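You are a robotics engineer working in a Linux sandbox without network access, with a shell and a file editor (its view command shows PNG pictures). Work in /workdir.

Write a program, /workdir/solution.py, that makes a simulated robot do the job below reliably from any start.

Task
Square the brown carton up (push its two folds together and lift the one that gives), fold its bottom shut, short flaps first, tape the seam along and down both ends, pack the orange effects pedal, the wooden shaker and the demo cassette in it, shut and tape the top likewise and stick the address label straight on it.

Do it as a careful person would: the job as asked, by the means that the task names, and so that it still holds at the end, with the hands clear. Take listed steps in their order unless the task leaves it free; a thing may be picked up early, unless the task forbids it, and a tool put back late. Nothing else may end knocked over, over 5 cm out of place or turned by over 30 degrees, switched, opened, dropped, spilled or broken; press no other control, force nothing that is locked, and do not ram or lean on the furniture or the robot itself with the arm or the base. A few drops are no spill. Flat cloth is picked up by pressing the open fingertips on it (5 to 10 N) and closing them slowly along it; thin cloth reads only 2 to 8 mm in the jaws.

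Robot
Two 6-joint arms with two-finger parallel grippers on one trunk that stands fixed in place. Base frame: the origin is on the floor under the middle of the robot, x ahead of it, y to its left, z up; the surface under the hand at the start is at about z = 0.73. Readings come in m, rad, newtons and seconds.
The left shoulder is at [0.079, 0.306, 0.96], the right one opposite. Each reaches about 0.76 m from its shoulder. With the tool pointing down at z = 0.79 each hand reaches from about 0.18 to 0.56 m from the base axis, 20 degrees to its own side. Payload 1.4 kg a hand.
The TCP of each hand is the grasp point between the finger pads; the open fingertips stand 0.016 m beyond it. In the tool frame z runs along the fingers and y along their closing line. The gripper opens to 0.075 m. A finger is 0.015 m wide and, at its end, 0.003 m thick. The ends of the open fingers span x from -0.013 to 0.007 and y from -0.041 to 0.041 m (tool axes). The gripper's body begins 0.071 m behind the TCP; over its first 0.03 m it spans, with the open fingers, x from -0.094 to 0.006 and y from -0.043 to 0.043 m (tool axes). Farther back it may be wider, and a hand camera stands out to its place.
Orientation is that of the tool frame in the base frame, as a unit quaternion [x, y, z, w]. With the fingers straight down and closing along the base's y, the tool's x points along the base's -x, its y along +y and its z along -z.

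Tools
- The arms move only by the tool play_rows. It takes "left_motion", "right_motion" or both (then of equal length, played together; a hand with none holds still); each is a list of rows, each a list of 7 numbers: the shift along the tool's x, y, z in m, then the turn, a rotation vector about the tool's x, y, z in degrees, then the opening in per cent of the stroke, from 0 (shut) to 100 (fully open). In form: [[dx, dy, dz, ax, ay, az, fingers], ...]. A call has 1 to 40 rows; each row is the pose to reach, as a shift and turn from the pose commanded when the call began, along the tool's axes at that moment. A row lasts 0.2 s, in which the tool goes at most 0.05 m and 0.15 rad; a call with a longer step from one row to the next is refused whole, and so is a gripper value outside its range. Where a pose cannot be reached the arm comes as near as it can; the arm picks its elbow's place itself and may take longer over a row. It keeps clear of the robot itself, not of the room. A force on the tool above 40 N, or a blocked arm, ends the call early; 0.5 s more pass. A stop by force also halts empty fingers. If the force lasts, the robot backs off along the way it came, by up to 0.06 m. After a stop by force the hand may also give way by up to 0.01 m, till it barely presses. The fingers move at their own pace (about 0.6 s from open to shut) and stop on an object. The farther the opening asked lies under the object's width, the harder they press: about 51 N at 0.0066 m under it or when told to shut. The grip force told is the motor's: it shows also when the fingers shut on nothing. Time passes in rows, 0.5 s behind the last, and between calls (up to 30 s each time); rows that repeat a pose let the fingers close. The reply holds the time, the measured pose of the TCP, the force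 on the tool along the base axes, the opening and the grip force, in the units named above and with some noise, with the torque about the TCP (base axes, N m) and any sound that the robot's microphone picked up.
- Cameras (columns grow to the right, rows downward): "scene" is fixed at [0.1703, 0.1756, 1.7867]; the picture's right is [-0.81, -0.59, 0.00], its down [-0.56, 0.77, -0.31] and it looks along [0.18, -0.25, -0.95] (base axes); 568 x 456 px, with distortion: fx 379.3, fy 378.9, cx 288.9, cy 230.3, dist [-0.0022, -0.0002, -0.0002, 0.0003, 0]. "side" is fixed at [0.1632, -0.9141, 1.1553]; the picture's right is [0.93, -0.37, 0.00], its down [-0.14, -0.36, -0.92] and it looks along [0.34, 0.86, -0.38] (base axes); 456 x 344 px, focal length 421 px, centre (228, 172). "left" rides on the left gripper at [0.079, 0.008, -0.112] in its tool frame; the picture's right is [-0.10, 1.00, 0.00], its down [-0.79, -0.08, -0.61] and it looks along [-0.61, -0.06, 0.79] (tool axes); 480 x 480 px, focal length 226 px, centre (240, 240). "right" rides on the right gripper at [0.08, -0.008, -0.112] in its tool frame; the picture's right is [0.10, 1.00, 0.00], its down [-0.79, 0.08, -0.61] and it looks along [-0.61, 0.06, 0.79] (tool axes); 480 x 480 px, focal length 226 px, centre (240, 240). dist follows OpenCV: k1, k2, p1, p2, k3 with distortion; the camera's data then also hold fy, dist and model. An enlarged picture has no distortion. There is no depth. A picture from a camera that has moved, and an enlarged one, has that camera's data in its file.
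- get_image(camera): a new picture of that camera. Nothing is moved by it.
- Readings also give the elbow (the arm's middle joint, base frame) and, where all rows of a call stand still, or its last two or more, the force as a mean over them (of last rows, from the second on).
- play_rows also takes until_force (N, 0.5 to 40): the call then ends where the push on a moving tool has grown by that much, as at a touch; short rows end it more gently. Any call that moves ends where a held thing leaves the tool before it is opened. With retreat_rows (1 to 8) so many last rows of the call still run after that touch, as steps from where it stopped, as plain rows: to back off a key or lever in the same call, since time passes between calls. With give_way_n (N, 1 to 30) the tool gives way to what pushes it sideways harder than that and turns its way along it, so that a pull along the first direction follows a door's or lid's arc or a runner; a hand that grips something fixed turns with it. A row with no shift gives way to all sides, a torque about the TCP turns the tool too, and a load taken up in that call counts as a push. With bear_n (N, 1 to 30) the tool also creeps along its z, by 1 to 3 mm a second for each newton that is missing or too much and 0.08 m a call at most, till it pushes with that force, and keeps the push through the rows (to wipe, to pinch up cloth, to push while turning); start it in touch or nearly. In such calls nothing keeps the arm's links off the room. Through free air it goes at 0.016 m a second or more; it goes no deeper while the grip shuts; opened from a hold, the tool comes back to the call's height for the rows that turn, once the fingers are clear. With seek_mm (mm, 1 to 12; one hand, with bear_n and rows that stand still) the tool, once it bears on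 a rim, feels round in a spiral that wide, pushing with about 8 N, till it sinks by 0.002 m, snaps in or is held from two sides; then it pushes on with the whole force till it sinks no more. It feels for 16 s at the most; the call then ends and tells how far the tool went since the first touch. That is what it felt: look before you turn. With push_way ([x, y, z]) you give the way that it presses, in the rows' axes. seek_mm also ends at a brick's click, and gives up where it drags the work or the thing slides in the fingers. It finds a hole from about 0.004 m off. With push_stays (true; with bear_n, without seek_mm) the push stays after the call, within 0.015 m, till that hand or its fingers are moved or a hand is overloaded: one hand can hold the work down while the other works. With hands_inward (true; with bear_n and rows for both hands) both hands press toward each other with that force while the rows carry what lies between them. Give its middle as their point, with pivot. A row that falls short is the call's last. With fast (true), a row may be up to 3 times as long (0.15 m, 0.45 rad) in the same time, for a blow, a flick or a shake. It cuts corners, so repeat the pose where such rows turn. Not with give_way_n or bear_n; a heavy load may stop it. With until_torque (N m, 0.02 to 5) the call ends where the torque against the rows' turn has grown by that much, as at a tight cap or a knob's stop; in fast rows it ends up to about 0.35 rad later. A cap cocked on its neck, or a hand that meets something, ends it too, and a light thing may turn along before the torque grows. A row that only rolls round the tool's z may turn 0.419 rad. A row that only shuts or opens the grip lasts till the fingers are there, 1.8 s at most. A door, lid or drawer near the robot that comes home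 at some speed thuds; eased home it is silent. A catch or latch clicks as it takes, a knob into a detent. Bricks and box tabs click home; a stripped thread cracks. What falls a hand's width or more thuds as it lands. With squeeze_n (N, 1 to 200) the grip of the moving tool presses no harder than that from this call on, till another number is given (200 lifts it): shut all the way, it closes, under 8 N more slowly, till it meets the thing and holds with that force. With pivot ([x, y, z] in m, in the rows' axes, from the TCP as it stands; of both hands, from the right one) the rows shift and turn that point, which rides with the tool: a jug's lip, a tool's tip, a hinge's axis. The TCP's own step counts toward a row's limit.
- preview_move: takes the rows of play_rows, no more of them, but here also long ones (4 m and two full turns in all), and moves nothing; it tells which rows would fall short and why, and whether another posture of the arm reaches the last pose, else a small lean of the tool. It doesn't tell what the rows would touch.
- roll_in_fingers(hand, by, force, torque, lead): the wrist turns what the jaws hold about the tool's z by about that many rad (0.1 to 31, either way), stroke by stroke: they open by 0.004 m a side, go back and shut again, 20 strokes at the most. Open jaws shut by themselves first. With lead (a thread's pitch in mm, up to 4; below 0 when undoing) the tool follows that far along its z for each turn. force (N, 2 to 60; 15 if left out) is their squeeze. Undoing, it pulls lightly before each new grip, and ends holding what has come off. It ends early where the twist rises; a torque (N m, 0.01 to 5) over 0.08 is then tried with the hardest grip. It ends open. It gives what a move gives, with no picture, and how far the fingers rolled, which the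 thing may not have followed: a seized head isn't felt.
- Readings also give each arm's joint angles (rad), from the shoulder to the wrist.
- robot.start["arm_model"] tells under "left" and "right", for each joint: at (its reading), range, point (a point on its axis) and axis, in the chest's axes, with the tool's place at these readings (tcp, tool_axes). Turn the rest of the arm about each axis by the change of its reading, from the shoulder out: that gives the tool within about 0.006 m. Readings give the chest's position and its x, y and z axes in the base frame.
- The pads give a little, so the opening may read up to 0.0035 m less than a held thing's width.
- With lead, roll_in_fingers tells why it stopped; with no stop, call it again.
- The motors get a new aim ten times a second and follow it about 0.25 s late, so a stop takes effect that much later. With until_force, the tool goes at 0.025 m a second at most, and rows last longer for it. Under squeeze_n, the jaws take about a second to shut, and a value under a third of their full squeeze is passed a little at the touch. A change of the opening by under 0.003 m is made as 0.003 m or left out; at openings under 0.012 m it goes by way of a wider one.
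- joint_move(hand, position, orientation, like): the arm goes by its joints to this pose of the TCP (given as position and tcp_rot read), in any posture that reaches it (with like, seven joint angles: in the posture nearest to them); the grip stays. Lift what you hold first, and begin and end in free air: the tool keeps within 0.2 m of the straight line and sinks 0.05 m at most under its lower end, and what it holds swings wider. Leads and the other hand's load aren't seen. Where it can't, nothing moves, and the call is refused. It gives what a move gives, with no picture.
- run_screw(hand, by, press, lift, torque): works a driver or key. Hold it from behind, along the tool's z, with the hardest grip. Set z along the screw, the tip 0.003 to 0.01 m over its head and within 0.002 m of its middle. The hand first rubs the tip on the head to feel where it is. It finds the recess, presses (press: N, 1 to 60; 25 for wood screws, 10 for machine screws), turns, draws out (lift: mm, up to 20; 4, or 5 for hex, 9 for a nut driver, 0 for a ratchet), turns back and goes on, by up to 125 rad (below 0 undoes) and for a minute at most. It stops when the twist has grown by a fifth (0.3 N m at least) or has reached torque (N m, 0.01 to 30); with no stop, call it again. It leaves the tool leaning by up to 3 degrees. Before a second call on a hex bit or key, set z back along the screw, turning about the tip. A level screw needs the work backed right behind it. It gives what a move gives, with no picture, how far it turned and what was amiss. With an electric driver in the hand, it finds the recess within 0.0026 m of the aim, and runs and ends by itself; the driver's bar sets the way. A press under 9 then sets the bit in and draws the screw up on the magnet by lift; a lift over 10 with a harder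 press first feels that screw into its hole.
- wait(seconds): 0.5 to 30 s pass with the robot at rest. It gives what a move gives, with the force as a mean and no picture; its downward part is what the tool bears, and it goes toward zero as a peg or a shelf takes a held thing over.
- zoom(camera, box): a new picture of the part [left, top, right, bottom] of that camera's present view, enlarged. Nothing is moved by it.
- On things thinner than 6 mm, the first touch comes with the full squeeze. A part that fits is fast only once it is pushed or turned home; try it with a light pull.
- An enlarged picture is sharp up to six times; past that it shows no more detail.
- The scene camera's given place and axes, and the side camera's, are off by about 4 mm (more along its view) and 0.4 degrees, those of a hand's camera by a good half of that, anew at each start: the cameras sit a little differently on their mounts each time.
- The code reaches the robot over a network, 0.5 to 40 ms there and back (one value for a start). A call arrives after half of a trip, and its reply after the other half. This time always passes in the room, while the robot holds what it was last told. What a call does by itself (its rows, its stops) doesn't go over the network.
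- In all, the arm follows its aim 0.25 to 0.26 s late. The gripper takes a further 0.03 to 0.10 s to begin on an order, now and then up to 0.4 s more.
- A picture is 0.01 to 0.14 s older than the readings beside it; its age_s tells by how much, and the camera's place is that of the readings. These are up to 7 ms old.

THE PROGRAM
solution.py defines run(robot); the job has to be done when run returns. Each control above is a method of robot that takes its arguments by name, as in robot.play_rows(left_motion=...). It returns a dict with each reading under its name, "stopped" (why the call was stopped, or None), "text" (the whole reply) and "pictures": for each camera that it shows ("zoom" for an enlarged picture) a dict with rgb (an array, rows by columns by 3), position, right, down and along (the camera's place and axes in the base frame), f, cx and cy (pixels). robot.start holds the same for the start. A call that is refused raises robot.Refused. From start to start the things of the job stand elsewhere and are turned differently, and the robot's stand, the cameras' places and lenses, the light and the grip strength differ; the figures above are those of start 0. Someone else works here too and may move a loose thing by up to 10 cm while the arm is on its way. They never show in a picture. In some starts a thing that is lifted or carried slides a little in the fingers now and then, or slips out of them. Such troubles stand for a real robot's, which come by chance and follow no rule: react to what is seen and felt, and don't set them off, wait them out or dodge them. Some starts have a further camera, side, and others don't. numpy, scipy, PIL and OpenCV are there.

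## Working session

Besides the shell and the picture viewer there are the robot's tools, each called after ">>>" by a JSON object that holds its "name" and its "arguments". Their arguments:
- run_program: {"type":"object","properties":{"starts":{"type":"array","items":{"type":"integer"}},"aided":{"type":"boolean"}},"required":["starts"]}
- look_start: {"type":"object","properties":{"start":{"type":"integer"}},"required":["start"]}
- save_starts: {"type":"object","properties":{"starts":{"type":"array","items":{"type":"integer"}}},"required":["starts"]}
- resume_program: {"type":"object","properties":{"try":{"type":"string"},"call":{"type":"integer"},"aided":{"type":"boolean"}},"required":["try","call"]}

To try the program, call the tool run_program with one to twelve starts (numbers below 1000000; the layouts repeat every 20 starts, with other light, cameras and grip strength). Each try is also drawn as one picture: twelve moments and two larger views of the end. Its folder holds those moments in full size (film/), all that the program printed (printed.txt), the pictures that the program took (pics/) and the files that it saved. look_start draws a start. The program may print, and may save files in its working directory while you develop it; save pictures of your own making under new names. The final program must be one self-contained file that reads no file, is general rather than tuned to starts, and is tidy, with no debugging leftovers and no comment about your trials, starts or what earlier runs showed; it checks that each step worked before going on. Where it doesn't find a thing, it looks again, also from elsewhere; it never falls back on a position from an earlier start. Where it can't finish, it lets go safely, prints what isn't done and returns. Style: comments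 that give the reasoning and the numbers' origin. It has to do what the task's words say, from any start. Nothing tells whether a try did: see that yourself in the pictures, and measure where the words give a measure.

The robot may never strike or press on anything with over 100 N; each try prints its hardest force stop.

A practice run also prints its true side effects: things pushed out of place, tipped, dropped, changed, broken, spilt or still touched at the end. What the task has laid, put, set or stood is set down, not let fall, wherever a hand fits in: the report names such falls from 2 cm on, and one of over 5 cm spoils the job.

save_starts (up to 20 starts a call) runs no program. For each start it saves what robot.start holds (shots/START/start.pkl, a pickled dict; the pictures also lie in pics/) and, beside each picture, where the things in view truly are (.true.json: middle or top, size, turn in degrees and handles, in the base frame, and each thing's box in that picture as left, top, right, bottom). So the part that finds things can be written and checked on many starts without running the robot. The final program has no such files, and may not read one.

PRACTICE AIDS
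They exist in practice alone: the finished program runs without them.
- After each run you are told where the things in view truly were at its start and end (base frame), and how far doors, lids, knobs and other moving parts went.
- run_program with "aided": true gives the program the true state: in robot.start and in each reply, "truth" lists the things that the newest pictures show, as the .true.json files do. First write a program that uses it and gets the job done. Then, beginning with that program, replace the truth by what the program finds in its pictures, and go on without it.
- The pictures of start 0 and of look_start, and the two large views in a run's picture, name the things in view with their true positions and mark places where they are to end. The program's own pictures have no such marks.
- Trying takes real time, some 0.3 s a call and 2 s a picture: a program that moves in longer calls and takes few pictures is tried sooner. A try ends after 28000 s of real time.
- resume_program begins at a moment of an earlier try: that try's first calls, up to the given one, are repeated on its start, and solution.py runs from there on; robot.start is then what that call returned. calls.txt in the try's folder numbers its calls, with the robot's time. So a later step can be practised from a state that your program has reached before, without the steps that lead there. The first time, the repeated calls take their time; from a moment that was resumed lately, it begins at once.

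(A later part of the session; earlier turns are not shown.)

```bash
cd /workdir && cat src/j_handle.py
```

```text
from h_survey import *

LOOSE = ("effects pedal", "shaker", "cassette", "tape gun")
GUN_WEIGHT, GUN_MIDDLE = 4.3, vec(0.025, 0, 0.029)  # N, as the arm feels it; where that acts in the gun's frame

# The things go across the carton, where the short flaps don't sweep: the low ones on the bottom flaps and the cassette
# upright between them. For each: its place along the carton, the floor's height there, the grasp's depth.
STOWAGE = {"effects pedal": (0.046, 0.0073, 0.016), "shaker": (-0.028, 0.0073, 0.019), "cassette": (0.011, 0.0033, 0.0243)}
# The deepest the fingertips get: the camera's bracket is then 6 mm over the near flap, the gripper 9 mm from the far one.
STOW_TIP, STOW_LEAN = vec(0, -0.04, 0.049), 5.0


def comfort(ease):
    """The worth of an ease: it falls steeply under a quarter (5 degrees to a joint's stop, or 8 mm of room)."""
    return np.minimum(4 * ease, 0.8 + 0.8 * ease)


def gun_grasp(flipped, lean=15.0):
    """On the handle near the roll, deep enough for the pads to bear the gun's moment; flipped: camera to the roller."""
    along = xyz(sin(lean), 0, -cos(lean))
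    return Pose(vec(-0.055, -0.017, 0.029) + 0.006 * along, aim(along, vec(1 if flipped else -1, 0, 0)))


def pinches(thing, along, bite, lean, side, across):
    """Grasps from above across a thing's width: the tool in its frame once held and when coming to it, and the liking.

    A lean along the thing leaves the pads flat on it. With a lean across it, which reaches farther, the one pad meets
    the upper edge and the other fingertip the face below; shutting then tips the thing.
    """
    width, height = 2 * thing.blocks[0].half[1], thing.hulls[0][:, 2].max()
    slant, way = np.abs(across), np.sign(across)
    lowest = height - 0.004 - 0.012 * sin(slant)  # under the top, for the lower fingertip when still open
    bite = np.minimum(bite, lowest * cos(slant) - width * sin(slant))
    held = tipped(xyz(along, 0, height - bite), aim(xyz(side * sin(lean), 0, -cos(lean)), xyz(side, 0, 0)))
    edge, gap = xyz(0, way * width / 2, height), (width + bite * sin(slant)) / cos(slant)
    coming = Pose(edge, turn(vec(1, 0, 0), across)) * Pose(xyz(0, -way * (gap - width) / 2, 0) - edge) * held
    keep = (bite > 0.008) & (gap < 0.05)
    return held[keep], coming[keep], -slant[keep] / 40


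def grasps(thing):
    """The ways to take a thing in order to lay it elsewhere, in the form that `pinches` gives."""
    if thing.name == "tape gun":
        tools = gun_grasp(False, vec(15, 0, 30))
        return tools, tools, vec(0, -0.15, -0.15)
    return pinches(thing, 0.0, 0.025, *grid((0, -15, 15, -30, 30, -45, 45), (-1, 1), np.arange(-40, 41, 10)))


def uses(thing):
    """The grasps in which the right hand can work with the gun or pack a thing."""
    if thing.name == "tape gun":
        # Only with its camera toward the roller can the wrist follow the gun round the carton.
        tools = Pose.stack([gun_grasp(True)])
        return tools, tools, vec(0)
    _, floor, bite = STOWAGE[thing.name]
    length, height = 2 * thing.blocks[0].half[0], thing.hulls[0][:, 2].max()
    # The hand can't reach the carton's floor. So a low thing is held by one end, at a slant that lets the other touch it.
    lean = STOW_LEAN - np.arcsin(np.clip((STOW_TIP[2] + bite - height - floor) / (length - 0.019), 0, 1)) / DEG
    side, across = grid((-1, 1), np.arange(-30, 31, 10) if thing.name == "cassette" else [0])
    return pinches(thing, side * (length / 2 - 0.019), bite, lean, side, across)


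class Handler(Surveyor):
    """Touching, taking and putting down."""

    def __init__(self, robot):
        super().__init__(robot)
        self.held = {}  # hand: (thing, the tool in the thing's frame)
        self.zone = []  # the room that the work on the carton will need
        self.checked = None  # a thing that has just been seen to lie where it did

    def travel(self, hand, goal, obstacles, speed=0.24):
        """Rows count from the robot's last command. Where a stop has left that unsure, the hand's place tells it."""
        command = self.bearing_load(hand, self.pose(hand)) if hand in self.held else self.pose(hand)
        far, angle = command.gap(self.cmd[hand])
        if far > 0.012 or angle > 0.09:
            log("resync", hand, round(far, 3), round(angle, 2))  #D
            self.cmd[hand] = command
        super().travel(hand, goal, obstacles, speed)

    def reach(self, hand, goal, opening):
        """Take an empty hand to a pose. Its jaws open only there, where the room for that is known."""
        if opening < self.grip[hand]:
            self.move({hand: [opening]}, squeeze_n=200)
        self.travel(hand, goal, self.obstacles())
        if opening > self.grip[hand]:
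            self.move({hand: [opening]}, squeeze_n=200)

    def pressing(self, hand, pose, force):
        """The command for fingertips that are at `pose` and exert `force`, or as much of it as keeps the lag allowed."""
        arm, tip = self.arm[hand], pose(0, 0, TIP)
        lag = np.linalg.norm(arm.pushing(pose, (force, tip)).p - pose.p, axis=-1, keepdims=True)
        return arm.pushing(pose, (force * LAG / np.maximum(lag, LAG), tip))

    def tip(self, hand):
        return self.pose(hand)(0, 0, TIP)

    def settle(self, hand, pose, command=None):
        """Go to a pose in free air, and take out the 2 to 4 mm that the joints' friction leaves."""
        self.glide({hand: command or pose}, speed=0.08, hold=1)
        for _ in range(2):
            miss = pose.p - self.pose(hand).p
            if np.linalg.norm(miss) < 0.0015:
                break
            self.glide({hand: self.cmd[hand].moved(np.clip(miss, -0.008, 0.008))}, hold=1)

    def land(self, hand, pose):
        """Set the fingertips down on what should lie at `pose`; returns how much higher it does."""
        for depth in (0.012, 0.02, 0.028):  # the arm gives about 2 mm to a newton
            self.move({hand: pose.moved(-depth * UP)}, speed=0.06)
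            if self.force(hand)[2] > 3:
                break
        return (self.tip(hand) - pose(0, 0, TIP))[2]

    def fixed(self):
        return self.obstacles(self.carton, *(self.things[name] for name in LOOSE))[1:]

    def rate(self, stations, far):
        """The ease of each of several plans; a station is (hand, its pose in each plan, opening, what it works on)."""
        return np.min([np.minimum(self.ease(hand, poses, far, [BENCH_TOP] + near, opening), 1.0)
                       for hand, poses, opening, near in stations], 0)

    def styles_for(self, stations, count, liking):
        """For each of `count` plans, the style that suits one hand best; stations(plans, styles) gives its poses."""
        plan, style = grid(np.arange(count), np.arange(len(liking)))
        own = stations(plan, style)
        ease = self.rate(own, self.fixed())
        roomy = self.rate(own, self.obstacles(self.carton)[1:]) > np.minimum(0.3, ease - 0.01)
        return (comfort(ease) + liking[style] + 0.8 * roomy).reshape(count, -1).argmax(1)

    def judge(self, stations, swept=None):
        """The worth of each of several plans: its ease, less 0.8 for each loose thing that would have to give way.

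        `swept` holds, for each plan, the balls that the carton or the gun goes through.
        """
        def scores(far):
            ease = self.rate(stations, far)
            return ease if swept is None else np.minimum(ease, clearance(swept, far + self.trunk) / 0.03)

        alone = scores(self.fixed())
        each = np.array([alone] + [scores(thing.solid()) for thing in self.on_bench() if thing.name in LOOSE])
        blocking = each < np.minimum(0.3, alone)
        ease = np.where(blocking, 1, each).min(0)
        return comfort(ease) - 0.8 * blocking.sum(0), ease

    def room_for(self, stations, k, swept=None):
        """All that plan k goes through, as an obstacle."""
        balls = [arm_balls(self.arm[h], self.arm[h].solve(poses[k])[0], self.carried(h, w)) for h, poses, w, _ in stations]
        return Cloud("work", np.vstack(balls + ([] if swept is None else [swept[k]])))

    def arrange(self, stations, liking, swept=None):
        """Choose one of the plans for some work on the carton, and put aside the loose things that are in its way."""
        worth, ease = self.judge(stations, swept)
        k = int((worth + liking).argmax())
        log("arrange", k, round(ease[k], 2), round(worth[k], 2), [round(float(self.rate([(h, p[k], w, n)], self.fixed())), 2) for h, p, w, n in stations])  #D
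        if ease[k] < 0:
            raise Failed("there is no room for the hands")
        keep_off = [self.room_for(stations, k, swept)] + self.zone
        for thing in self.on_bench():
            balls = np.vstack([block.balls(0.004) for block in thing.solid()]) if thing.name in LOOSE else None
            if balls is not None and clearance(balls, keep_off) < 0.005:
                self.put_aside(thing, keep_off)
        return k

    def can_take(self, hand, thing, poses):
        """The ease of coming to a thing at these poses, or of leaving it."""
        stations = [(hand, pose, self.opening_for(thing), []) for pose in (poses, poses * Pose(-0.06 * UP))]
        return self.rate(stations, self.obstacles(thing)[1:])

    def ways_to_take(self, hand, thing, choices=None):
        """(score, tool in the thing's frame, tool in the base frame) of the grasps that this hand has room for."""
        tools, coming, liking = choices or grasps(thing)
        poses = thing.frame * coming
        ease = self.can_take(hand, thing, poses)
        scores = np.minimum(3 * ease, 0.8 + ease) + liking
        return [(scores[k], tools[k], poses[k]) for k in np.argsort(-scores) if ease[k] > 0.08]

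    @staticmethod
    def opening_for(thing):
        return 0.054 if thing.name == "tape gun" else 0.068

    def confirm(self, hand, thing):
        """See with a hand's camera whether a thing still lies where it did; if not, it is looked for anew.

        That camera may be off by a centimetre, or see too little: once the scene camera has overruled it, it isn't asked.
        """
        if self.checked is thing:
            self.checked = None
            return True
        before, others = thing.frame, [hull for other in self.on_bench(thing) for hull in other.shape()]
        place, match = thing.fit([self.look(hand)], place_of(before), others, (0.008, 0.008, 5))
        far, angle = before.gap(flat_pose(*place))
        log("confirm", thing.name, round(match, 2), np.round((place - place_of(before)) * (1000, 1000, 1), 1))  #D
        if match > 0.5 and far < 0.012 and angle < 6 * DEG:
            return True
        if thing is self.carton:
            self.track()
        else:
            self.find(thing)
        self.checked = thing if before.gap(thing.frame)[0] < 0.004 else None
        return False

    def take(self, hand, thing, tool, pose):
        """Grasp a thing at `pose` and lift it a little. False if it has been moved or wasn't caught."""
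        above = pose * Pose(-0.06 * UP)
        self.reach(hand, above, self.opening_for(thing))
        self.settle(hand, above)
        if not self.confirm(hand, thing):
            return False
        self.move({hand: self.cmd[hand] * Pose(0.06 * UP)}, speed=0.08, hold=1)
        self.move({hand: [0.0]}, hold=4, squeeze_n=200)
        self.held[hand] = (thing, tool)
        self.load[hand] = placed(np.vstack([block.balls(min(block.half.min(), 0.016)) for block in thing.blocks]), tool.inv())
        self.last_seen, thing.frame = thing.frame, None
        self.move({hand: self.bearing_load(hand, pose.moved(0.03 * UP))}, speed=0.06, hold=1)
        self.check_hold(hand)
        log(now(self), "taken", thing.name, hand, self.width(hand), np.round(thing.blocks and self.last_seen.inv().R @ pose.R[:, 2], 2))  #D
        return True

    def bearing_load(self, hand, pose, *loads):
        """The command for a hand that holds something; only the gun is heavy enough to bend the arm."""
        thing, tool = self.held[hand]
        weight = GUN_WEIGHT if thing.name == "tape gun" else 0.5
        return self.arm[hand].pushing(pose, (weight * UP, (pose * tool.inv())(GUN_MIDDLE)), *loads)

    def check_hold(self, hand):
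        if self.width(hand) < 0.01:
            raise Slipped(f"the {self.held[hand][0].name} is not in the hand")

    def let_go(self, hand, frame):
        thing, _ = self.held.pop(hand)
        thing.frame, self.load[hand] = frame, np.zeros((0, 4))

    def put(self, hand, frame):
        """Set what a hand holds down on the bench."""
        thing, tool = self.held[hand]
        pose = frame * tool
        self.travel(hand, self.bearing_load(hand, pose.moved(0.035 * UP)), self.obstacles(), speed=0.15)
        self.check_hold(hand)
        self.settle(hand, pose.moved(0.012 * UP), self.bearing_load(hand, pose.moved(0.012 * UP)))
        self.move({hand: pose.moved(-0.004 * UP)}, speed=0.04, hold=1)
        self.move({hand: [self.opening_for(thing)]}, hold=3)
        self.let_go(hand, frame)
        self.glide({hand: pose * Pose(-0.06 * UP)}, speed=0.1)

    def free_places(self, thing, keep_off):
        """Frames, on a 2 cm grid, where a thing lies well on the bench and has room around it."""
        frames = flat_pose(*grid(np.arange(0.2, 0.7, 0.02), np.arange(-0.66, 0.32, 0.02), np.arange(-90, 91, 15)))
        middle = frames(thing.blocks[-1 if len(thing.blocks) == 1 else 1].frame.p)
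        frames = frames[(self.ground.depth(middle) > 0.06) & (self.ground.depth(frames(np.vstack(thing.hulls))).min(-1) > 0)]
        return frames[self.has_room(thing, frames, keep_off)]

    def has_room(self, thing, frames, keep_off=()):
        balls = placed(np.vstack([block.balls(0.025) for block in thing.blocks]), frames)
        free = clearance(balls, self.obstacles(thing)[1:] + self.trunk) > 0.012
        free[free] = clearance(balls[free], keep_off) > 0.01
        return free

    def shift(self, thing, frames, liking, hands=HANDS):
        """Move a thing to one of these frames, as one hand can do best; again if it slips or is moved."""
        for _ in range(4):
            plans = []
            for hand in hands:
                for score, tool, pose in self.ways_to_take(hand, thing)[:6]:
                    reach = np.flatnonzero(self.arm[hand].solve(frames * tool)[1] > 0.1)
                    reach = reach[np.argsort(-liking[reach])[:150]]
                    if len(reach):
                        total = np.minimum(3 * self.can_take(hand, thing, frames[reach] * tool), 1.2) + liking[reach]
                        plans.append((score + total.max(), hand, tool, pose, frames[reach[total.argmax()]]))
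            if not plans:
                raise Failed(f"the {thing.name} can't be moved")
            score, hand, tool, pose, frame = max(plans, key=lambda plan: plan[0])
            log("shift", thing.name, hand, round(score, 2), place_of(thing.frame), place_of(frame))  #D
            try:
                if not self.take(hand, thing, tool, pose):
                    continue
                self.put(hand, frame)
            except Slipped:
                self.lost(hand)
                continue
            return self.find(thing)
        raise Failed(f"the {thing.name} could not be moved")

    def fetch(self, thing, choices):
        """Take a thing in the right hand by one of these grasps; where it lies ill for that, it is first laid elsewhere."""
        for _ in range(5):
            ways = self.ways_to_take("right", thing, choices)
            if not ways:
                frames = self.free_places(thing, self.zone if thing.name == "tape gun" else [])
                ease = self.handiness(thing, frames, choices)
                self.shift(thing, frames[ease > 0.3], (ease + self.nearness(thing, frames))[ease > 0.3])
                continue
            try:
                if self.take("right", thing, *ways[0][1:]):
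                    return
            except Slipped:
                self.lost("right")
        raise Failed(f"the {thing.name} could not be taken")

    def handiness(self, thing, frames, choices):
        """For each frame: the ease with which the right hand could take a thing there by an upright one of these grasps."""
        tools, _, liking = choices
        best = np.full(len(frames.p), -1.0)
        for k in np.flatnonzero(liking == 0):
            reach = np.flatnonzero(self.arm["right"].solve(frames * tools[k])[1] > 0.1)
            if len(reach):
                best[reach] = np.maximum(best[reach], self.can_take("right", thing, frames[reach] * tools[k]))
        return best

    def lost(self, hand):
        """After a slip: free the hand and find the thing again."""
        thing, tool = self.held[hand]
        below = place_of(self.pose(hand) * tool.inv())
        self.let_go(hand, flat_pose(*below))
        self.glide({hand: [0.075, self.pose(hand).moved(0.04 * UP)]}, speed=0.1)
        self.find(thing)

    def put_aside(self, thing, keep_off):
        """Lay a thing out of the way: nearby, and best where it can be taken for its use."""
        frames = self.free_places(thing, keep_off)
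        self.shift(thing, frames, self.nearness(thing, frames) + np.clip(3 * self.handiness(thing, frames, uses(thing)), 0, 1.5))

    @staticmethod
    def nearness(thing, frames):
        return -3 * np.linalg.norm(frames.p - thing.frame.p, axis=1)
```

```bash
cd /workdir && cat src/k_open.py src/n_turn.py src/o_pack.py src/q_job.py
```

```text
from j_handle import *

OVERFOLD = 137  # the corners give up to 135 degrees, and from there spring back to about 85


class Opener(Handler):
    """Squares the carton up and stands it on end."""

    def square(self):
        """Open the flat carton to a tube; a harder squeeze is tried if it stays flat."""
        for squeeze in (16, 16, 20, 20, 24, 24):
            self.track("flat", "lying")
            if self.carton.stance != "flat":
                return
            self.spread(squeeze)
        raise Failed("the carton does not open")

    def spread(self, squeeze):
        """Push the two folds together, lift the right one and swing it over, unless the carton stays flat."""
        carton = self.carton
        # A plan: where along the folds (on the walls: a fingertip would wedge in the slots between the flaps), and how far the tube is slid before it is swung over, so that its left wall
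        # has room to swing out and its mouth lies clear of the robot.
        at, slide, ahead = grid((-0.022, 0.004, 0.03), (0.0, 0.03, 0.06, 0.09), (-0.04, 0.0, 0.04, 0.08))
        home, away, u = carton.frame, carton.frame * Pose(xyz(slide, ahead, 0)), carton.frame.R[:, 0]

        # A hand's style: its lean outward (1 is 45 degrees), its lean forward, and its camera's side.
        def pusher(frame, at, style, out=0.0, up=0.0):
            return frame * by_tip(xyz(-0.108 - out, at, up), xyz(style[0], style[1], -1), xyz(0, style[2], 0))

        def lifter(frame, at, style, angle, out=0.0, up=0.0):
            slope = style[0] + (0.7 - style[0]) * min(angle / 60, 1)
            return frame * by_tip(xyz(0.105 + out + 0.15 * cos(angle), at, up + 0.15 * sin(angle)),
                                  xyz(-slope, style[1], -1), xyz(0, style[2], 0))

        def stations(hand, k, style):
            if hand == "left":
                poses = [pusher(home, at[k], style, 0.006, 0.003), pusher(away[k], at[k], style, 0, 0.01)]
            else:
                poses = [lifter(home, at[k], style, 0, 0.015, 0.004)] + [lifter(away[k], at[k], style, a) for a in (90, OVERFOLD)]
            return [(hand, pose, 0.006, []) for pose in poses]

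        styles = np.array(grid((1.0, 0.7), (-0.5, -0.1, 0.3, 0.6, 0.9, 1.3), (-1, 1)))
        fancy = -(1 - styles[0]) - 0.3 * np.abs(styles[1] - 0.45) - 0.15 * (styles[2] > 0)
        chosen = {h: self.styles_for(lambda k, i: stations(h, k, styles[:, i]), len(at), fancy) for h in HANDS}
        lying = copy.copy(carton)
        lying.stance = "lying"
        tube = np.vstack([panel.balls(0.012) for shear in (100, OVERFOLD) for panel in lying.panels(shear)[::4]]
                         + [panel.balls(0.012) for panel in lying.panels(80)[1::4]])
        k = self.arrange([station for h in HANDS for station in stations(h, slice(None), styles[:, chosen[h]])],
                         fancy[chosen["left"]] + fancy[chosen["right"]] - 5 * np.abs(at - 0.004) - 1.5 * np.hypot(slide, ahead)
                         + 15 * np.minimum(away(0, -RIM - FLAP, 0)[:, 0] - 0.22, 0)
                         + 15 * np.minimum(self.ground.depth(away.p) - 0.09, 0), placed(tube, away))
        log("spread", at[k], styles[:, chosen["left"][k]], styles[:, chosen["right"][k]], slide[k], ahead[k])  #D
        away = away[k]

        def left(frame, *offsets):
            return pusher(frame, at[k], styles[:, chosen["left"][k]], *offsets)

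        def right(frame, *offsets):
            return lifter(frame, at[k], styles[:, chosen["right"][k]], *offsets)

        def touch_down(hand, pose, outward):
            """Land beside a fold, and close to it: a leaning fingertip that is slid along the bench digs in."""
            for _ in range(3):
                self.settle(hand, pose.moved(0.014 * UP))
                height = self.land(hand, pose)
                if height < 0.004:
                    break
                pose = pose.moved(0.006 * outward)
            log("landed", hand, round(height, 4), np.round(home.inv()(self.tip(hand)), 3))  #D
            return height

        # The right fingers stand 6 mm apart: the lower is a skid, the upper seats in the groove between the layers.
        self.reach("left", left(home, 0.003, 0.04), 0.0)
        self.reach("right", right(home, 0, 0.01, 0.04), 0.006)
        if not self.confirm("right", carton):
            return
        low = 0.003 + touch_down("left", left(home, 0.003, 0.003), -u)
        skid = 0.004 + touch_down("right", right(home, 0, 0.01, 0.004), u)

        def push(force, angle, pose, down=0.0, frame=home, rise=0.0):
            way = u * cos(0.42 * angle) + UP * sin(0.42 * angle)  # from the one fingertip to the other
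            hold_down = 0.0 if rise else 0.5 + 0.2 * force
            self.move({"left": self.pressing("left", left(frame, 0, low + rise), force * u - hold_down * UP),
                       "right": self.pressing("right", pose.moved(rise * UP), -force * way - down * UP)},
                      speed=0.04, spin=15, hold=2)
            log(now(self), "push", force, angle, np.round(home.inv()(self.tip("left")), 3), np.round(home.inv()(self.tip("right")), 3))  #D
            return np.linalg.norm(self.tip("left") - self.tip("right"))

        push(4, 0, right(home, 0, 0.003, skid), 0.5)
        flat = push(10, 0, right(home, 0, 0.003, skid), 1)
        push(squeeze - 3, 0, right(home, 0, 0.003, skid + 0.008), -0.5)
        for angle, share in ((8, 1), (15, 1), (25, 0.8), (40, 0.6)):
            apart = push(share * squeeze, angle, right(home, angle, 0, skid - 0.003))
        peek(self, "40") #D
        # Open to 40 degrees, the folds are 21 mm nearer. Else it has only been tilted, or a finger has slid over its fold.
        if not 0.01 < flat - apart < 0.035 or self.tip("left")[2] > BENCH + 0.015:
            push(5, 20, right(home, 20, 0, skid))
            push(0, 0, right(home, 0, 0.003, skid + 0.005))
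            self.glide({"left": left(home, 0.03, 0.05), "right": right(home, 0, 0.03, 0.05)})
            return
        for angle, force in ((60, 6), (80, 4.5), (92, 4)):
            push(force, angle, right(home, angle, 0, skid - 0.003))
        if slide[k] or ahead[k]:
            for frame in (home, away):
                push(4, 92, right(frame, 92), 0, frame, 0.006)
        push(2.5, 102, right(away, 102), 5, away)
        peek(self, "104") #D

        def swing(angle, down, sideways=0.0):
            self.move({"right": self.pressing("right", right(away, angle, 0.002, 0.003), -sideways * u - down * UP)}, speed=0.04, hold=2)
            log(now(self), "push", down, angle, np.round(away.inv()(self.tip("right")), 3), np.round(self.force("right") @ home.R, 1))  #D

        # Past the upright and pressed down at its top edge, the tube stays put without the left hand.
        swing(106, 7, 1.5)
        carton.frame = away
        carton.reshape(stance="lying", shear=OVERFOLD)
        self.glide({"left": [left(away, 0.017, 0.02), left(away, 0.06, 0.1)]})
        self.park("left", self.obstacles(carton), carton.solid()[0].corners())
        for angle, down in ((115, 7), (127, 5), (OVERFOLD, 5)):
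            swing(angle, down, 0.3)
        peek(self, "over") #D
        for angle, down in ((120, 1), (105, 0), (88, 0)):
            swing(angle, down)
        self.move({"right": self.cmd["right"].moved(0.05 * u + 0.05 * UP)}, speed=0.05)
        carton.reshape(shear=85)

    def stand_up(self, goals, liking):
        """Pinch the upper flap of the lying carton and lift, so that it swings up; set it down at one of `goals`."""
        carton = self.carton
        length, height, bite = carton.depth() + RIM + FLAP, 2 * SHORT * sin(carton.shear) + CARD, 0.024
        # The carton swings about the far edge of its lower wall, which slides on the bench from `start` to `end`.
        start = carton.frame * Pose((0, carton.depth(), 0))
        edge = Pose((2 * SHORT * cos(carton.shear), -length, height - CARD / 2))  # of the upper flap, from there
        shell = np.vstack([block.balls(0.015) for block in carton.blocks]) - (0, carton.depth(), 0, 0)
        # A plan: the goal; the camera's side; the tool's lean along the flap, its place on the flap, and how far
        # short of upright the carton is let go (from 31 degrees short it rocks onto its end).
        goal, side, sway, along, short = grid(np.arange(len(goals.p)), (-1, 1), (-20, 0, 20), (-0.03, 0.0), (0, 7, 14))
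        end = (goals * Pose((-SHORT * cos(carton.shear), -height / 2, 0)))[goal]
        axes = turn(vec(0, 1, 0), sway) @ aim(-UP, xyz(side, 0, 0))

        def sliding(share):
            return flat_pose(*(start.p + share * (end.p - start.p))[:, :2].T,
                             place_of(start)[2] + share * wrap(bearing(end.R[..., 0]) - place_of(start)[2]))

        def tilted(tilt, share):
            return sliding(share) * Pose(R=turn(vec(1, 0, 0), -tilt))

        def pinch(tilt, share, lean, back=0.0):
            """The tool, leaning forward, with the flap's edge between its pads."""
            point = (tilted(tilt, share) * edge)(xyz(along, 0, 0)[:, None])[:, 0]
            return tipped(point, sliding(share).R @ turn(vec(1, 0, 0), lean) @ axes) * Pose((bite - back) * UP)

        stages = [(10, 0.08, 45), (20, 0.2, 45), (32, 0.35, 45), (45, 0.54, 45), (60, 0.75, 30), (74, 0.9, 16), (90 - short, 1, short)]
        poses = [pinch(0, 0, 45, 0.05), pinch(0, 0, 45)] + [pinch(*stage) for stage in stages]
        poses += [pinch(90, 1, short), pinch(90, 1, short, 0.04)]
        swept = np.concatenate([placed(shell, tilted(*stage[:2])) for stage in stages[1::2] + [(90, 1)]], 1)
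        k = self.arrange([("right", pose, 0.04, []) for pose in poses[:2] + poses[4::2]],
                         liking[goal] - np.abs(sway) / 100 - 5 * np.abs(along) - short / 70, swept)
        log("stand", place_of(goals[goal[k]]), side[k], sway[k], along[k], short[k])  #D
        poses = [pose[k] for pose in poses]
        # Coming at 45 degrees, the upper finger takes the flap's face while the lower one passes under its edge.
        raised = bite / 2 * unit(start.R[:, 1] + UP)
        self.reach("right", poses[0].moved(raised), bite + 0.016)
        self.settle("right", poses[1].moved(raised))
        self.move({"right": [0.0]}, hold=6, squeeze_n=10)
        self.move({"right": poses[2:6]}, speed=0.08, spin=25)
        self.move({"right": poses[6:-2]}, speed=0.08, spin=25, squeeze_n=200, hold=1)
        self.move({"right": [0.03] * 3 + poses[-2:]}, speed=0.06)
        carton.frame = goals[goal[k]]
        carton.reshape(stance="standing")
        self.track("lying")
from m_tape import *

# The carton's height with the one end shut, and then with both.
FIRST_TOP, SECOND_TOP = FLAP + 2 * RIM + CARD / 2, 2 * RIM + CARD
# Held between two fingertips under its centre of gravity and a little in front of it, the carton swings over when lifted,
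# and hangs 38 degrees short of upright. Their way from there: up, down till its edge is on the bench, and round that edge.
SWING = [vec(0, *point) for point in ((0, 0), (0, 0.02), (0, 0.045), (-0.01, 0.07), (-0.03, 0.045), (-0.02, 0.032),
                                      (-0.007, 0.015), (0, -0.004))]
PIVOT = vec(0, -0.026, 0.089)
SWING_ROOM = span((-0.108, 0.108), (-0.17, 0.1), (0.02, 0.27))
SLAB = span((-0.108, 0.108), (-0.2, 0.115), (-0.05, 0.3))  # between the planes of its end walls: no place for the arms then


class Turner(Taper):
    """Chooses where the carton is worked on, brings it there and turns it over."""

    def work_room(self, frames, tops):
        """The stations that matter most for the choice of a work place, and the balls swept there."""
        stations, swept = [], [placed(self.footprint().balls(0.02), frames)]
        for top in tops:
            own, balls = self.strip_room(frames, top)
            stations += own + [("left", holding(frames, top + rise, 45), 0.06, []) for rise in (0, 0.06)]
            swept.append(balls)
        if FIRST_TOP in tops:
            swept.append(placed(SWING_ROOM.balls(0.02), frames))
        return stations, np.concatenate(swept, -2)

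    @staticmethod
    def footprint():
        """The standing carton, with room for the shift that turning it over brings."""
        return span((-0.108, 0.108), (-0.13, 0.08), (0, FIRST_TOP))

    def work_places(self, tops, frames=None):
        """Frames for the standing carton, the best first, and their worth for closing it at these heights."""
        frames = frames or flat_pose(*grid(np.arange(0.38, 0.53, 0.02), np.arange(-0.32, -0.07, 0.02), np.arange(-70, -45, 4)))
        worth, ease = self.judge(*self.work_room(frames, tops))
        worth += 15 * np.minimum(self.ground.depth(frames(self.footprint().corners()[::2] * 0.8)).min(-1), 0)
        # Of equally good places, those in the middle of what the arms can do leave the most room for error.
        worth -= 2 * np.linalg.norm(frames.p[:, :2] - (0.45, -0.2), axis=1) + np.abs(bearing(frames.R[..., 0]) + 57) / 100
        order = np.argsort(-worth)[:300]
        frames, worth, ease = frames[order], worth[order], ease[order]
        styles = np.array([(0.06, -45, 65, -60), (0.06, -45, 65, -30), (0.03, -45, 65, -60), (0.085, -45, 65, -45), (0.085, -30, 65, -30)], float).T
        more = [self.anchors(frames, top, styles)[1].max(0) for top in tops]
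        if FIRST_TOP in tops:
            more.append(self.swing_ease(frames) + 0.1)
        worth += comfort(np.min([ease] + more, 0)) - comfort(ease)
        order = np.argsort(-worth)[:24]
        log("places", np.round(place_of(frames[order[0]]), 3), np.round(worth[order[[0, -1]]], 2))  #D
        return frames[order], worth[order]

    def reserve(self, tops):
        """Keep the best work place free of loose things from now on."""
        stations, swept = self.work_room(self.work_places(tops)[0][:1], tops)
        self.zone = [self.room_for(stations, 0, swept)]

    def bring_to_work(self, tops):
        """Slide the carton back if it has strayed to where the gun can't follow it."""
        for _ in range(3):
            here = self.work_places(tops, Pose.stack([self.carton.frame]))[1][0]
            frames, worth = self.work_places(tops)
            if here > min(worth[0] - 0.35, 0.9):
                return
            self.drag(frames, worth)

    def turn_over(self):
        """Turn the carton from its open end onto the taped one."""
        carton = self.carton
        for pivot in PIVOT - np.outer((0, 0.004, 0.01, 0.018), (0, 1, 0)):
            if not carton.sealed:
                self.swing(pivot)
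                self.track("lying")
            self.stand((SECOND_TOP,))
            # The two ends have the same outline; only the tape tells them apart.
            if np.linalg.norm(np.median(self.seam_contrast(), 0) - self.tape_look) > 0.6 * np.linalg.norm(self.tape_look):
                self.reserve((SECOND_TOP,))
                return self.bring_to_work((SECOND_TOP,))
            carton.reshape(sealed=False, flaps=np.full(4, 90.0))
        raise Failed("the carton does not turn over")

    def stand(self, tops):
        for _ in range(3):
            if self.carton.stance == "lying":
                self.stand_up(*self.work_places(tops))
        if self.carton.stance == "lying":
            raise Failed("the carton does not stand up")

    @staticmethod
    def swinging(hand, frame, axes, k, gap=0.0, pivot=PIVOT):
        """A hand with its fingertips at an end wall, at stage k of the swing; its axes are given in the carton's frame."""
        return frame * tipped(pivot + SWING[k] + vec(SIDE[hand] * (LONG + CARD / 2 + gap), 0, 0), axes)

    def swing_stations(self, hand, frame, axes):
        return [(hand, self.swinging(hand, frame, axes, k, gap), 0.0, []) for k, gap in ((0, 0.03), (0, 0), (3, 0))]

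    def swing_ease(self, frames):
        """For each frame: the ease of the right hand, which has to reach round the carton to turn it over."""
        arm, eases = self.arm["right"], []
        for style in vec((135, 50, 45), (135, 60, -165), (120, 70, 165), (135, 40, -150)):
            stations = self.swing_stations("right", frames, leaning(*style))
            links = arm_balls(arm, arm.solve(stations[1][1])[0], np.zeros((0, 4)))
            links[..., :3] = (links[..., :3] - frames.p[:, None]) @ frames.R
            eases.append(np.minimum(self.rate(stations, self.fixed()), clearance(links, [SLAB]) / 0.025))
        return np.max(eases, 0)

    def swing(self, pivot):
        carton = self.carton
        frame, u = carton.frame, carton.frame.R[:, 0]
        axes = {}
        for h in HANDS:
            some = turn(vec(0, 1, 0), SIDE[h] * 90) @ orientations(60)
            axes[h] = some[self.styles_for(lambda _, i: [(*station[:3], [SLAB.within(frame)]) for station in self.swing_stations(h, frame, some[i])],
                                           1, 0.5 * np.abs(some[:, 0, 2]))]
        self.arrange([station for h in HANDS for station in self.swing_stations(h, frame, axes[h])], 0.0,
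                     placed(SWING_ROOM.balls(0.02), frame)[None])
        log("swing", [np.round(axes[h][0, :, 2], 2) for h in HANDS])  #D

        def tool(hand, k, gap=0.0):
            return self.swinging(hand, frame, axes[hand][0], k, gap, pivot)

        def squeezing(hand, k, force=5.0):
            """Enough to bear the carton's 1 N, and too little to keep it from swinging."""
            return self.pressing(hand, tool(hand, k), -SIDE[hand] * force * u + 0.5 * UP)

        for h in HANDS:
            self.reach(h, tool(h, 1, 0.03), 0.0)
        self.move({h: [tool(h, 0, 0.012), squeezing(h, 0, 2), squeezing(h, 0)] for h in HANDS}, speed=0.04, hold=2)
        peek(self, "swing " + " ".join(f"{np.round(1000 * frame.inv()(self.tip(h)))} {np.round(self.force(h) @ frame.R)}" for h in HANDS))  #D
        self.move({h: [squeezing(h, k) for k in (1, 2, 3)] for h in HANDS}, speed=0.04, hold=12)
        peek(self, "hangs")  #D
        self.move({h: [squeezing(h, k) for k in range(4, len(SWING))] for h in HANDS}, speed=0.03, hold=2)
        peek(self, "down")  #D
        self.move({h: [tool(h, -1), tool(h, 1, 0.03)] for h in HANDS}, speed=0.05)
        carton.frame = frame * Pose((0, 2 * pivot[1], 0))
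        carton.reshape(sealed=True, flaps=np.zeros(4), folded=0)
        for h in HANDS:
            self.park(h, self.obstacles(), np.vstack(carton.shape()))
from n_turn import *


def stowing(frame, along, height, lean):
    """The right hand in or over the open carton, with its camera over the near flap."""
    return frame * by_tip(xyz(along, STOW_TIP[1] + 0.0005 * (STOW_LEAN - lean), height), xyz(0, -sin(lean), -cos(lean)), vec(0, -1, 0))


class Packer(Turner):
    """Packs the three things."""

    def pack(self, thing):
        for _ in range(3):
            self.fetch(thing, uses(thing))
            try:
                return self.stow(thing)
            except Slipped:
                self.lost("right")
        raise Failed(f"the {thing.name} keeps slipping out of the hand")

    def stow(self, thing):
        """Lower what the right hand holds into the carton."""
        for _ in range(3):
            way = self.hold_over(thing)
            if self.confirm("right", self.carton):
                break
        # The arm's errors are taken out while the thing still hangs free; once it touches, it would drag the carton along.
        for pose in way[1:]:
            error = np.clip(self.cmd["right"].p - self.pose("right").p, -0.012, 0.012)
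            self.glide({"right": pose.moved(error)}, speed=0.07, hold=1)
        for _ in range(2):
            high = self.tip("right")[2] - BENCH - STOW_TIP[2]
            if high > 0.001:
                self.move({"right": self.cmd["right"].moved(-min(high, 0.008) * UP)}, speed=0.04, hold=1)
        self.check_hold("right")
        log("release", np.round(1000 * self.carton.frame.inv()(self.tip("right"))), self.force("right"), self.width("right"))  #D
        self.move({"right": [self.width("right") + 0.009]}, hold=3)
        self.let_go("right", None)
        self.glide({"right": way[::-1]}, speed=0.1)

    def hold_over(self, thing):
        """Bring a thing over its place in the carton; returns the tool's way down from there."""
        carton, along = self.carton, STOWAGE[thing.name][0]
        # High up the wrist can't hold the tool upright, so it leans away from the robot there.
        leans = np.arange(-5, -41, -5)
        hanging = placed(self.load["right"], stowing(Pose(), 0, 0, leans))
        heights = carton.blocks[0].half[2] * 2 + 0.015 - (hanging[..., 2] - hanging[..., 3]).min(-1)
        ease = self.ease("right", stowing(carton.frame, along, heights, leans), self.obstacles(carton))
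        k = int((np.minimum(ease, 0.6) + leans / 200).argmax())
        way = [stowing(carton.frame, along, height, np.interp(height, (0.1, heights[k]), (STOW_LEAN, leans[k])))
               for height in np.linspace(heights[k], STOW_TIP[2] + 0.008, 6)]
        log("stow", thing.name, leans[k], round(heights[k], 3), np.round(ease[k], 2), np.round(self.arm["right"].solve(Pose.stack(way))[1], 2))  #D
        self.make_way("right", self.room_for([("right", Pose.stack([pose]), 0.05, []) for pose in way[::2]], 0))
        self.travel("right", self.bearing_load("right", way[0]), self.obstacles(), speed=0.15)
        self.check_hold("right")
        return way
from p_label import *


class Worker(Labeller):
    """The whole job."""

    def steps(self):
        """Each step goes on from whatever it finds, so it can be tried again."""
        both = (FIRST_TOP, SECOND_TOP)
        return [("find the things", self.survey),
                ("square the carton up", lambda: (self.reserve(both), self.square())),
                ("stand it up", lambda: self.stand(both)),
                ("fold its bottom shut", self.shut),
                ("tape the bottom", self.seal),
                ("turn it over", self.turn_over),
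                *[(f"pack the {name}", lambda name=name: self.pack(self.things[name])) for name in STOWAGE],
                ("fold its top shut", self.shut),
                ("tape the top", self.seal),
                ("stick the label on", self.label),
                ("put the tape gun back", self.tidy)]

    def shut(self):
        self.close()
        self.bring_to_work((self.carton.top(),))

    def tidy(self):
        """Lay the tape gun where it was found, or as near to that as the carton lets it."""
        gun = self.things["tape gun"]
        self.find(gun)
        far, angle = gun.frame.gap(gun.home)
        if far > 0.025 or angle > 15 * DEG:
            shifts = flat_pose(*grid((-0.02, 0, 0.02), (-0.02, 0, 0.02), (-15, 0, 15)))
            frames = gun.home * Pose(shifts.p - BENCH * UP, shifts.R)
            frames = frames[self.has_room(gun, frames)]
            self.shift(gun, frames, -10 * np.linalg.norm(frames.p - gun.home.p, axis=1) - np.abs(bearing((gun.home.inv() * frames).R[..., 0])) / 50)
        for hand in HANDS:
            self.park(hand, self.obstacles(), np.vstack(self.carton.shape()))

    def withdraw(self):
        """Set down what the hands hold, and take them clear."""
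        for hand in HANDS:
            if hand not in self.held:
                now = self.pose(hand)
                self.move({hand: [now] + [self.width(hand) + 0.01] * 3 + [now * Pose(-0.04 * UP)]}, speed=0.06, squeeze_n=200)
                self.load[hand] = np.zeros((0, 4))
                self.park(hand, self.obstacles(), WORK_AREA)
        for hand, (thing, _) in list(self.held.items()):
            if self.width(hand) < 0.01:
                self.lost(hand)
            else:
                self.put(hand, self.last_seen)

    def attempt(self, step):
        """Try a step up to three times; returns what went wrong the last time, or None."""
        for again in range(3):
            try:
                if again:
                    self.withdraw()
                    if self.carton.frame is not None:
                        self.track("flat", "lying", "standing")
                step()
                return None
            except Exception as trouble:  # whatever it is, the hands must not be left in the work
                log("TROUBLE", traceback.format_exc()[-700:])  #D
                failure = trouble
        return failure


def run(robot):
    worker = Worker(robot)
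    steps = worker.steps()
    for k, (_, step) in enumerate(steps):
        failure = worker.attempt(step)
        if failure:
            worker.attempt(worker.withdraw)
            print(f"Stopped, because {failure}. Not done: " + "; ".join(name for name, _ in steps[k:]) + ".")
            return
    print("The carton is packed, taped and labelled.")
```

```bash
cd /workdir && cat src/l_fold.py src/e_sizes.py
```

```text
from k_open import *

# How far each flap is folded. A short one that springs back to under 82 degrees wedges the long ones, so the left one is
# tucked right in. The things in the carton leave the right one no room for that: it is held down instead.
FOLDS = (165, 133, 91, 91)
# The stages of a fold: the flap's angle, the tool's lean, how far from the hinge the fingertip is, and the push in N.
# The creases give at 0.27 and 0.39 N m, as measured with the arm; the pushes are a little above what that takes.
SHORT_FOLD = ((0, 55, 0.051, 5), (12, 55, 0.051, 10), (25, 55, 0.051, 9.5), (40, 55, 0.051, 7), (55, 55, 0.051, 5.5),
              (72, 42, 0.048, 5.5), (87, 22, 0.048, 5.5), (100, 3, 0.048, 5.5))
LONG_FOLD = ((0, 55, 0.053, 7), (12, 55, 0.053, 13.5), (25, 55, 0.053, 11.5), (40, 52, 0.055, 8), (55, 45, 0.057, 7),
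             (68, 28, 0.06, 8), (80, 12, 0.06, 7), (91, 0, 0.06, 9))


def sprung(angle):
    """Where a flap springs back to from this angle, as measured on pictures."""
    return np.clip(0.59 * (angle - 8), 0, 90)


def stretch(camera, forward):
    """A finger is a wedge of 42 degrees. Leaning along a flap's edge, it is crossed by that so many times farther back."""
    return np.maximum(cos(42) / cos(np.minimum(42 + camera * forward, 85)), 1 / cos(forward))


def ploughing(flap, side, camera, forward, along):
    """The stages (angle, tool, opening, downward push, where that acts) of folding a flap with one hand.

    A sideways push would slide the light carton away. So the hand comes from over the carton, and the slope of a finger
    ploughs the flap's edge inward with a force that points mostly down; later the fingertip presses on its face.
    A short flap has to go far past the level: there the other finger backs the wall, and the jaws squeeze the two.
    """
    upright = turn(flap.out, forward) @ aim(-UP, np.multiply.outer(camera, flap.along))
    shift, wide, stages = np.multiply.outer(along, flap.along), 0.07 * (side < 2), []

    def add(angle, tip, lean, opening, push, at):
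        tool = tipped(tip + shift + flap.normal(lean) * opening / 2, turn(flap.along, -lean) @ upright)
        stages.append((angle, tool, opening, push, at + shift))

    for angle, lean, radius, push in SHORT_FOLD if wide else LONG_FOLD:
        if angle < 60:
            # Farther back the finger thickens fast, which adds to its slope.
            back = np.minimum((FLAP - radius) * stretch(camera, forward), 0.035)
            thick, overlap = np.interp(back, (0.012, 0.024, 0.052), (0.005, 0.007, 0.02)), back / stretch(camera, forward)
            at, lean = flap.point(angle, FLAP, CARD / 2), lean - np.interp(thick, (0.007, 0.012), (0, 8))
            tip = at - overlap[..., None] * flap.direction(lean) + thick[..., None] * flap.normal(lean)
        else:
            tip = at = flap.point(angle, radius, 0.003)
        add(angle, tip, lean, wide, push, at)
    for angle in np.arange(117, FOLDS[side] + 1, 16):
        at = flap.point(angle, np.interp(angle, (100, 165), (0.048, 0.038)), CARD / 2)
        opening = (flap.hinge - at) @ flap.out + np.interp(angle, (100, 135), (0.022, 0.002))
        add(angle, at, 0, opening, 1 + 6.3 * sin(angle), at)
    return stages


class Folder(Opener):
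    """Folds the flaps of the standing carton."""

    def close(self):
        """Fold the four flaps in, the short ones first."""
        for side in (1, 0, 2, 3)[self.carton.folded:]:
            for _ in range(4):
                if side == 1 and self.carton.shear < 84.5 and not self.carton.sealed:
                    self.true_up()
                done = self.fold(side)
                self.track()
                if done:
                    self.carton.folded += 1
                    break
            else:
                raise Failed("a flap does not fold")

    def plan_fold(self, side):
        """The hand that has the more room to fold a flap, its stages, and the room that these take."""
        carton = self.carton
        if side < 2:
            styles = grid((-1, 1), np.arange(-30, 31, 10), (-0.04, -0.025, -0.01, 0.01, 0.025, 0.04))
            others = carton.parts([k for k in range(4, 8) if k != 4 + side])
        else:
            styles = grid((-1, 1), np.arange(-60, 61, 10), np.arange(-0.08, 0.081 if side == 3 else -0.03, 0.02))
            others = carton.parts([9 - side]) + [carton.body()]
        styles = np.array(styles)[:, stretch(*styles[:2]) < 2.1]
        stages, plans = ploughing(carton.flap(side), side, *styles), []
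        for h in HANDS[:1] if side == 2 else HANDS:
            stations = [(h, stages[i][1], stages[i][2], others) for i in (0, 3, 4, 5, 7, -1)]
            liking = 0.25 * np.minimum(self.arm[h].strength(stages[1][1]) - stages[1][3] - 0.5, 0)
            liking -= 3 * np.abs(styles[2]) + 0.5 * stretch(*styles[:2])
            plans.append(((self.judge(stations)[0] + liking).max(), h, stations, liking))
        _, hand, stations, liking = max(plans)
        k = self.arrange(stations, liking)
        log("fold", side, hand, styles[:, k])  #D
        return hand, ploughing(carton.flap(side), side, *styles[:, k]), self.room_for(stations, k)

    def fold(self, side):
        """Fold one flap in, from wherever it stands. False if it doesn't come along."""
        carton, flap = self.carton, self.carton.flap(side)
        hand, stages, room = self.plan_fold(side)
        if side == 2:
            self.hold_short(Cloud("left arm", np.vstack([self.guard(hand, self.pressing(hand, tool, -push * UP))
                                                         for _, tool, _, push, _ in stages])), room)
        else:
            self.make_way(hand, room)
        first = max(k for k, stage in enumerate(stages) if stage[0] <= carton.flaps[side])
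        self.reach(hand, stages[first][1].moved(0.04 * UP + 0.01 * flap.out), stages[0][2])
        self.move({hand: stages[first][1]}, speed=0.08)
        reached = first
        while reached < len(stages) and self.plough(hand, flap, *stages[reached]):
            reached += 1
        done = reached == len(stages) and (side > 1 or self.tuck(hand, flap, FOLDS[side]))
        if done:
            for _, tool, self.grip[hand], _, _ in stages[-2:6:-1] if side < 2 else stages[6:4:-1]:
                self.move({hand: tool}, speed=0.06)
        rise = 0.1 * UP if side < 2 or not done else flap.point(45, 0.055, 0.03) - flap.point(68, 0.06)
        self.move({hand: [self.pose(hand), self.pose(hand).moved(rise)]}, speed=0.08)
        if side == 2:
            self.move({"right": self.cmd["right"].moved(0.09 * UP)}, speed=0.1)
        carton.flaps[side] = max(carton.flaps[side], sprung(stages[reached - (1 if done else 2)][0]) * (reached > 1))
        carton.reshape()
        return done

    def plough(self, hand, flap, angle, tool, opening, push, at):
        """One stage of a fold. False if the flap doesn't come along, or the finger has slipped off it.

        The carton slides under a sideways push of 0.3 of its load. A hand that lags adds to that push, so it is
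        made to catch up by a greater load.
        """
        self.grip[hand], slant = opening, np.interp(angle, (0, 12, 25, 55, 68, 90), (0.05, 0.19, 0.14, 0.11, 0.18, 0))
        for push in np.minimum(push + vec(0, 2, 4), self.arm[hand].strength(tool)):
            stopped = self.move({hand: self.arm[hand].pushing(tool, (-push * (UP + slant * flap.out), at))},
                                speed=0.08, spin=25, hold=1)
            behind, high = (self.pose(hand).p - tool.p) @ np.column_stack([flap.out, UP])
            log(now(self), f" push {angle} {push:.0f} {1000 * behind:.0f} {1000 * high:.0f} w {1000 * self.width(hand):.0f}/{1000 * opening:.0f}", np.round(self.force(hand) @ self.carton.frame.R), carton_truth(self))  #D
            if stopped and "blocked" in stopped:
                return False
            if not 0 < angle < 95 or high + min(behind, 0.01) < 0.005:
                break
        return -0.03 < high < (0.011 if angle < 100 else 0.025)

    def tuck(self, hand, flap, angle):
        """Squeeze a short flap on to this angle. The pad's friction on the wall keeps the hand higher than was asked."""
        depth = (flap.hinge - self.tip(hand))[2]
        opening = depth * np.tan((180 - angle) * DEG) + 0.001
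        for _ in range(2):
            self.move({hand: [opening]}, hold=2)
        log(now(self), f" tuck {depth:.4f} w {1000 * self.width(hand):.1f}/{1000 * opening:.1f}", np.round(self.force(hand) @ self.carton.frame.R), np.round(1000 * (flap.hinge - self.tip(hand))[2]), carton_truth(self))  #D
        return depth > 0.012 and self.width(hand) < opening + 0.003

    def hold_short(self, *keep_off):
        """Hold the right short flap down with the right hand, near the far wall, where the near flap doesn't come."""
        carton, flap = self.carton, self.carton.flap(1)
        flaps = [panel for angle in (0, 30, 60, 90) for panel in carton.parts([6], flaps=np.full(4, angle))] + carton.parts([7])
        poses = tipped(flap.point(93, 0.042, CARD / 2) + 0.038 * flap.along, orientations(40))
        k = self.arrange([("right", pose, 0.0, flaps + [carton.body()]) for pose in (poses, poses.moved(0.09 * UP))],
                         np.minimum(clearance(self.guard("right", poses), keep_off) / 0.01, 2) - poses.R[:, 2, 2])
        self.make_way("right", self.room_for([("right", poses, 0.0, [])], k))
        self.reach("right", poses[k].moved(0.09 * UP), 0.0)
        self.settle("right", poses[k].moved(0.025 * UP))
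        self.move({"right": self.pressing("right", poses[k], -2 * UP)}, speed=0.05, hold=1)
        peek(self, f"short held {np.round(1000 * (self.pose('right').p - poses[k].p) @ carton.frame.R)} {poses[k].R[:, 2] @ carton.frame.R}")  #D

    def make_way(self, hand, room):
        """Park the other hand if it is near the room that this one needs."""
        other = HANDS[hand == "left"]
        if clearance(arm_balls(self.arm[other], self.joints(other), self.carried(other)), [room]) < 0.06:
            self.park(other, self.obstacles() + [room])

    def flap_grasps(self, side, along=0.0):
        """The tool, in the carton's frame, pinching a flap's edge in several ways; and the liking for each."""
        flap, angle = self.carton.flap(side, Pose()), self.carton.flaps[side]
        camera, forward = grid((-1, 1), np.arange(-60, 61, 15))
        axes = turn(flap.along, -angle) @ turn(flap.out, forward) @ aim(-UP, np.outer(camera, flap.along))
        return tipped(flap.point(angle, FLAP - 0.02) + along * flap.along, axes), -np.abs(forward) / 200

    def pinch(self, hand, pose):
        self.reach(hand, pose * Pose(-0.05 * UP), 0.024)
        self.settle(hand, pose)
        self.move({hand: [0.0]}, hold=3, squeeze_n=200)

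    def unpinch(self, hand):
        self.move({hand: [0.024] * 3 + [self.cmd[hand] * Pose(-0.05 * UP)]}, speed=0.08)

    def true_up(self):
        """Square the standing tube: moving it may have skewed it, and then the short flaps would catch on the long ones.

        The left hand holds the near wall by its flap, and the right one pushes the far wall along. From anywhere past
        the square the corners spring back to about 87 degrees.
        """
        carton = self.carton
        frame, u = carton.frame, carton.frame.R[:, 0]
        tools, liking = self.flap_grasps(2, -0.06)
        grasp, axes = frame * tools, frame.R @ orientations(60)
        corner = vec(LONG + CARD / 2, 0, carton.depth() + 0.02) - SHORT * heading(carton.shear)

        def pusher(style, angle, gap=0.0):
            return tipped(frame(corner + 0.125 * heading(angle)) + gap * u, axes[style])

        def stations(style):
            right_wall = carton.parts([1, 5])
            return [("right", pusher(style, carton.shear, gap), 0.0, right_wall) for gap in (0.03, 0)] + [("right", pusher(style, 105), 0.0, [])]

        style = self.styles_for(lambda _, i: stations(i), 1, -0.8 * axes[..., 2] @ u)
        k = self.arrange([("left", pose, 0.024, []) for pose in (grasp * Pose(-0.05 * UP), grasp)] + stations(style.repeat(len(liking))), liking)
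        self.reach("right", pusher(style[0], carton.shear, 0.03), 0.0)
        self.pinch("left", grasp[k])
        self.move({"right": [pusher(style[0], carton.shear), self.pressing("right", pusher(style[0], 105), -3 * u)],
                   "left": [grasp[k], self.pressing("left", grasp[k], 3 * u)]}, speed=0.05, hold=2)
        peek(self, f"trued {np.round(axes[style[0]][:, 2] @ frame.R, 2)} {np.round(self.force('left') @ frame.R, 1)} {np.round(self.force('right') @ frame.R, 1)}")  #D
        self.move({"right": [pusher(style[0], 85), pusher(style[0], carton.shear, 0.03)], "left": grasp[k]}, speed=0.05)
        self.unpinch("left")
        carton.frame = frame.moved(SHORT * (cos(87) - cos(carton.shear)) * u)
        carton.reshape(shear=87.0)
        self.track()

    def drag(self, goals, liking):
        """Pinch a long flap and slide the standing carton to one of these frames."""
        carton = self.carton
        (near, fancy), (far, _) = self.flap_grasps(2), self.flap_grasps(3)
        goal, style = grid(np.arange(len(goals.p)), np.arange(2 * len(fancy)))
        tools = Pose.stack([*near, *far])[style]
        start, end, back = carton.frame * tools, goals[goal] * tools, Pose(-0.05 * UP)
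        k = self.arrange([("right", pose, 0.024, []) for pose in (start * back, start, end, end * back)],
                         liking[goal] + np.tile(fancy, 2)[style], placed(carton.blocks[0].balls(0.015), goals[goal]))
        log("drag", place_of(carton.frame), place_of(goals[goal[k]]), style[k])  #D
        self.pinch("right", start[k])
        way = [carton.frame.toward(goals[goal[k]], share) * tools[k] for share in (0.25, 0.5, 0.75, 1)]
        self.move({"right": way}, speed=0.06, spin=20, hold=2)
        self.unpinch("right")
        carton.frame = goals[goal[k]]
        self.track()
from d_sight import *

# The carton, measured on pictures of it: half the distance between its walls' mid-planes, the card's thickness.
LONG, SHORT, CARD = 0.1067, 0.0767, 0.0033
# Half the height of the walls: to the hinges of the long flaps, and to those of the short ones. The flaps' length.
RIM, LOW_RIM, FLAP = 0.051, 0.047, 0.0755

# The flat carton in the frame of its lowest wall (x from fold to fold, y toward its top flaps): four walls with flaps.
FLAT = [span(xs, (-half, half), zs).corners()
        for (x0, x1), rim, inset, zs in (((-0.105, 0.105), RIM, 0.002, (0, 0.0033)),
                                         ((0.105, 0.255), LOW_RIM, 0.004, (0.001, 0.0065)),
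                                         ((-0.105, 0.045), LOW_RIM, 0.004, (0.0045, 0.009)),
                                         ((0.045, 0.255), RIM, 0.002, (0.009, 0.0123)))
        for xs, half in (((x0, x1), rim), ((x0 + inset, x1 - inset), rim + FLAP))]
```

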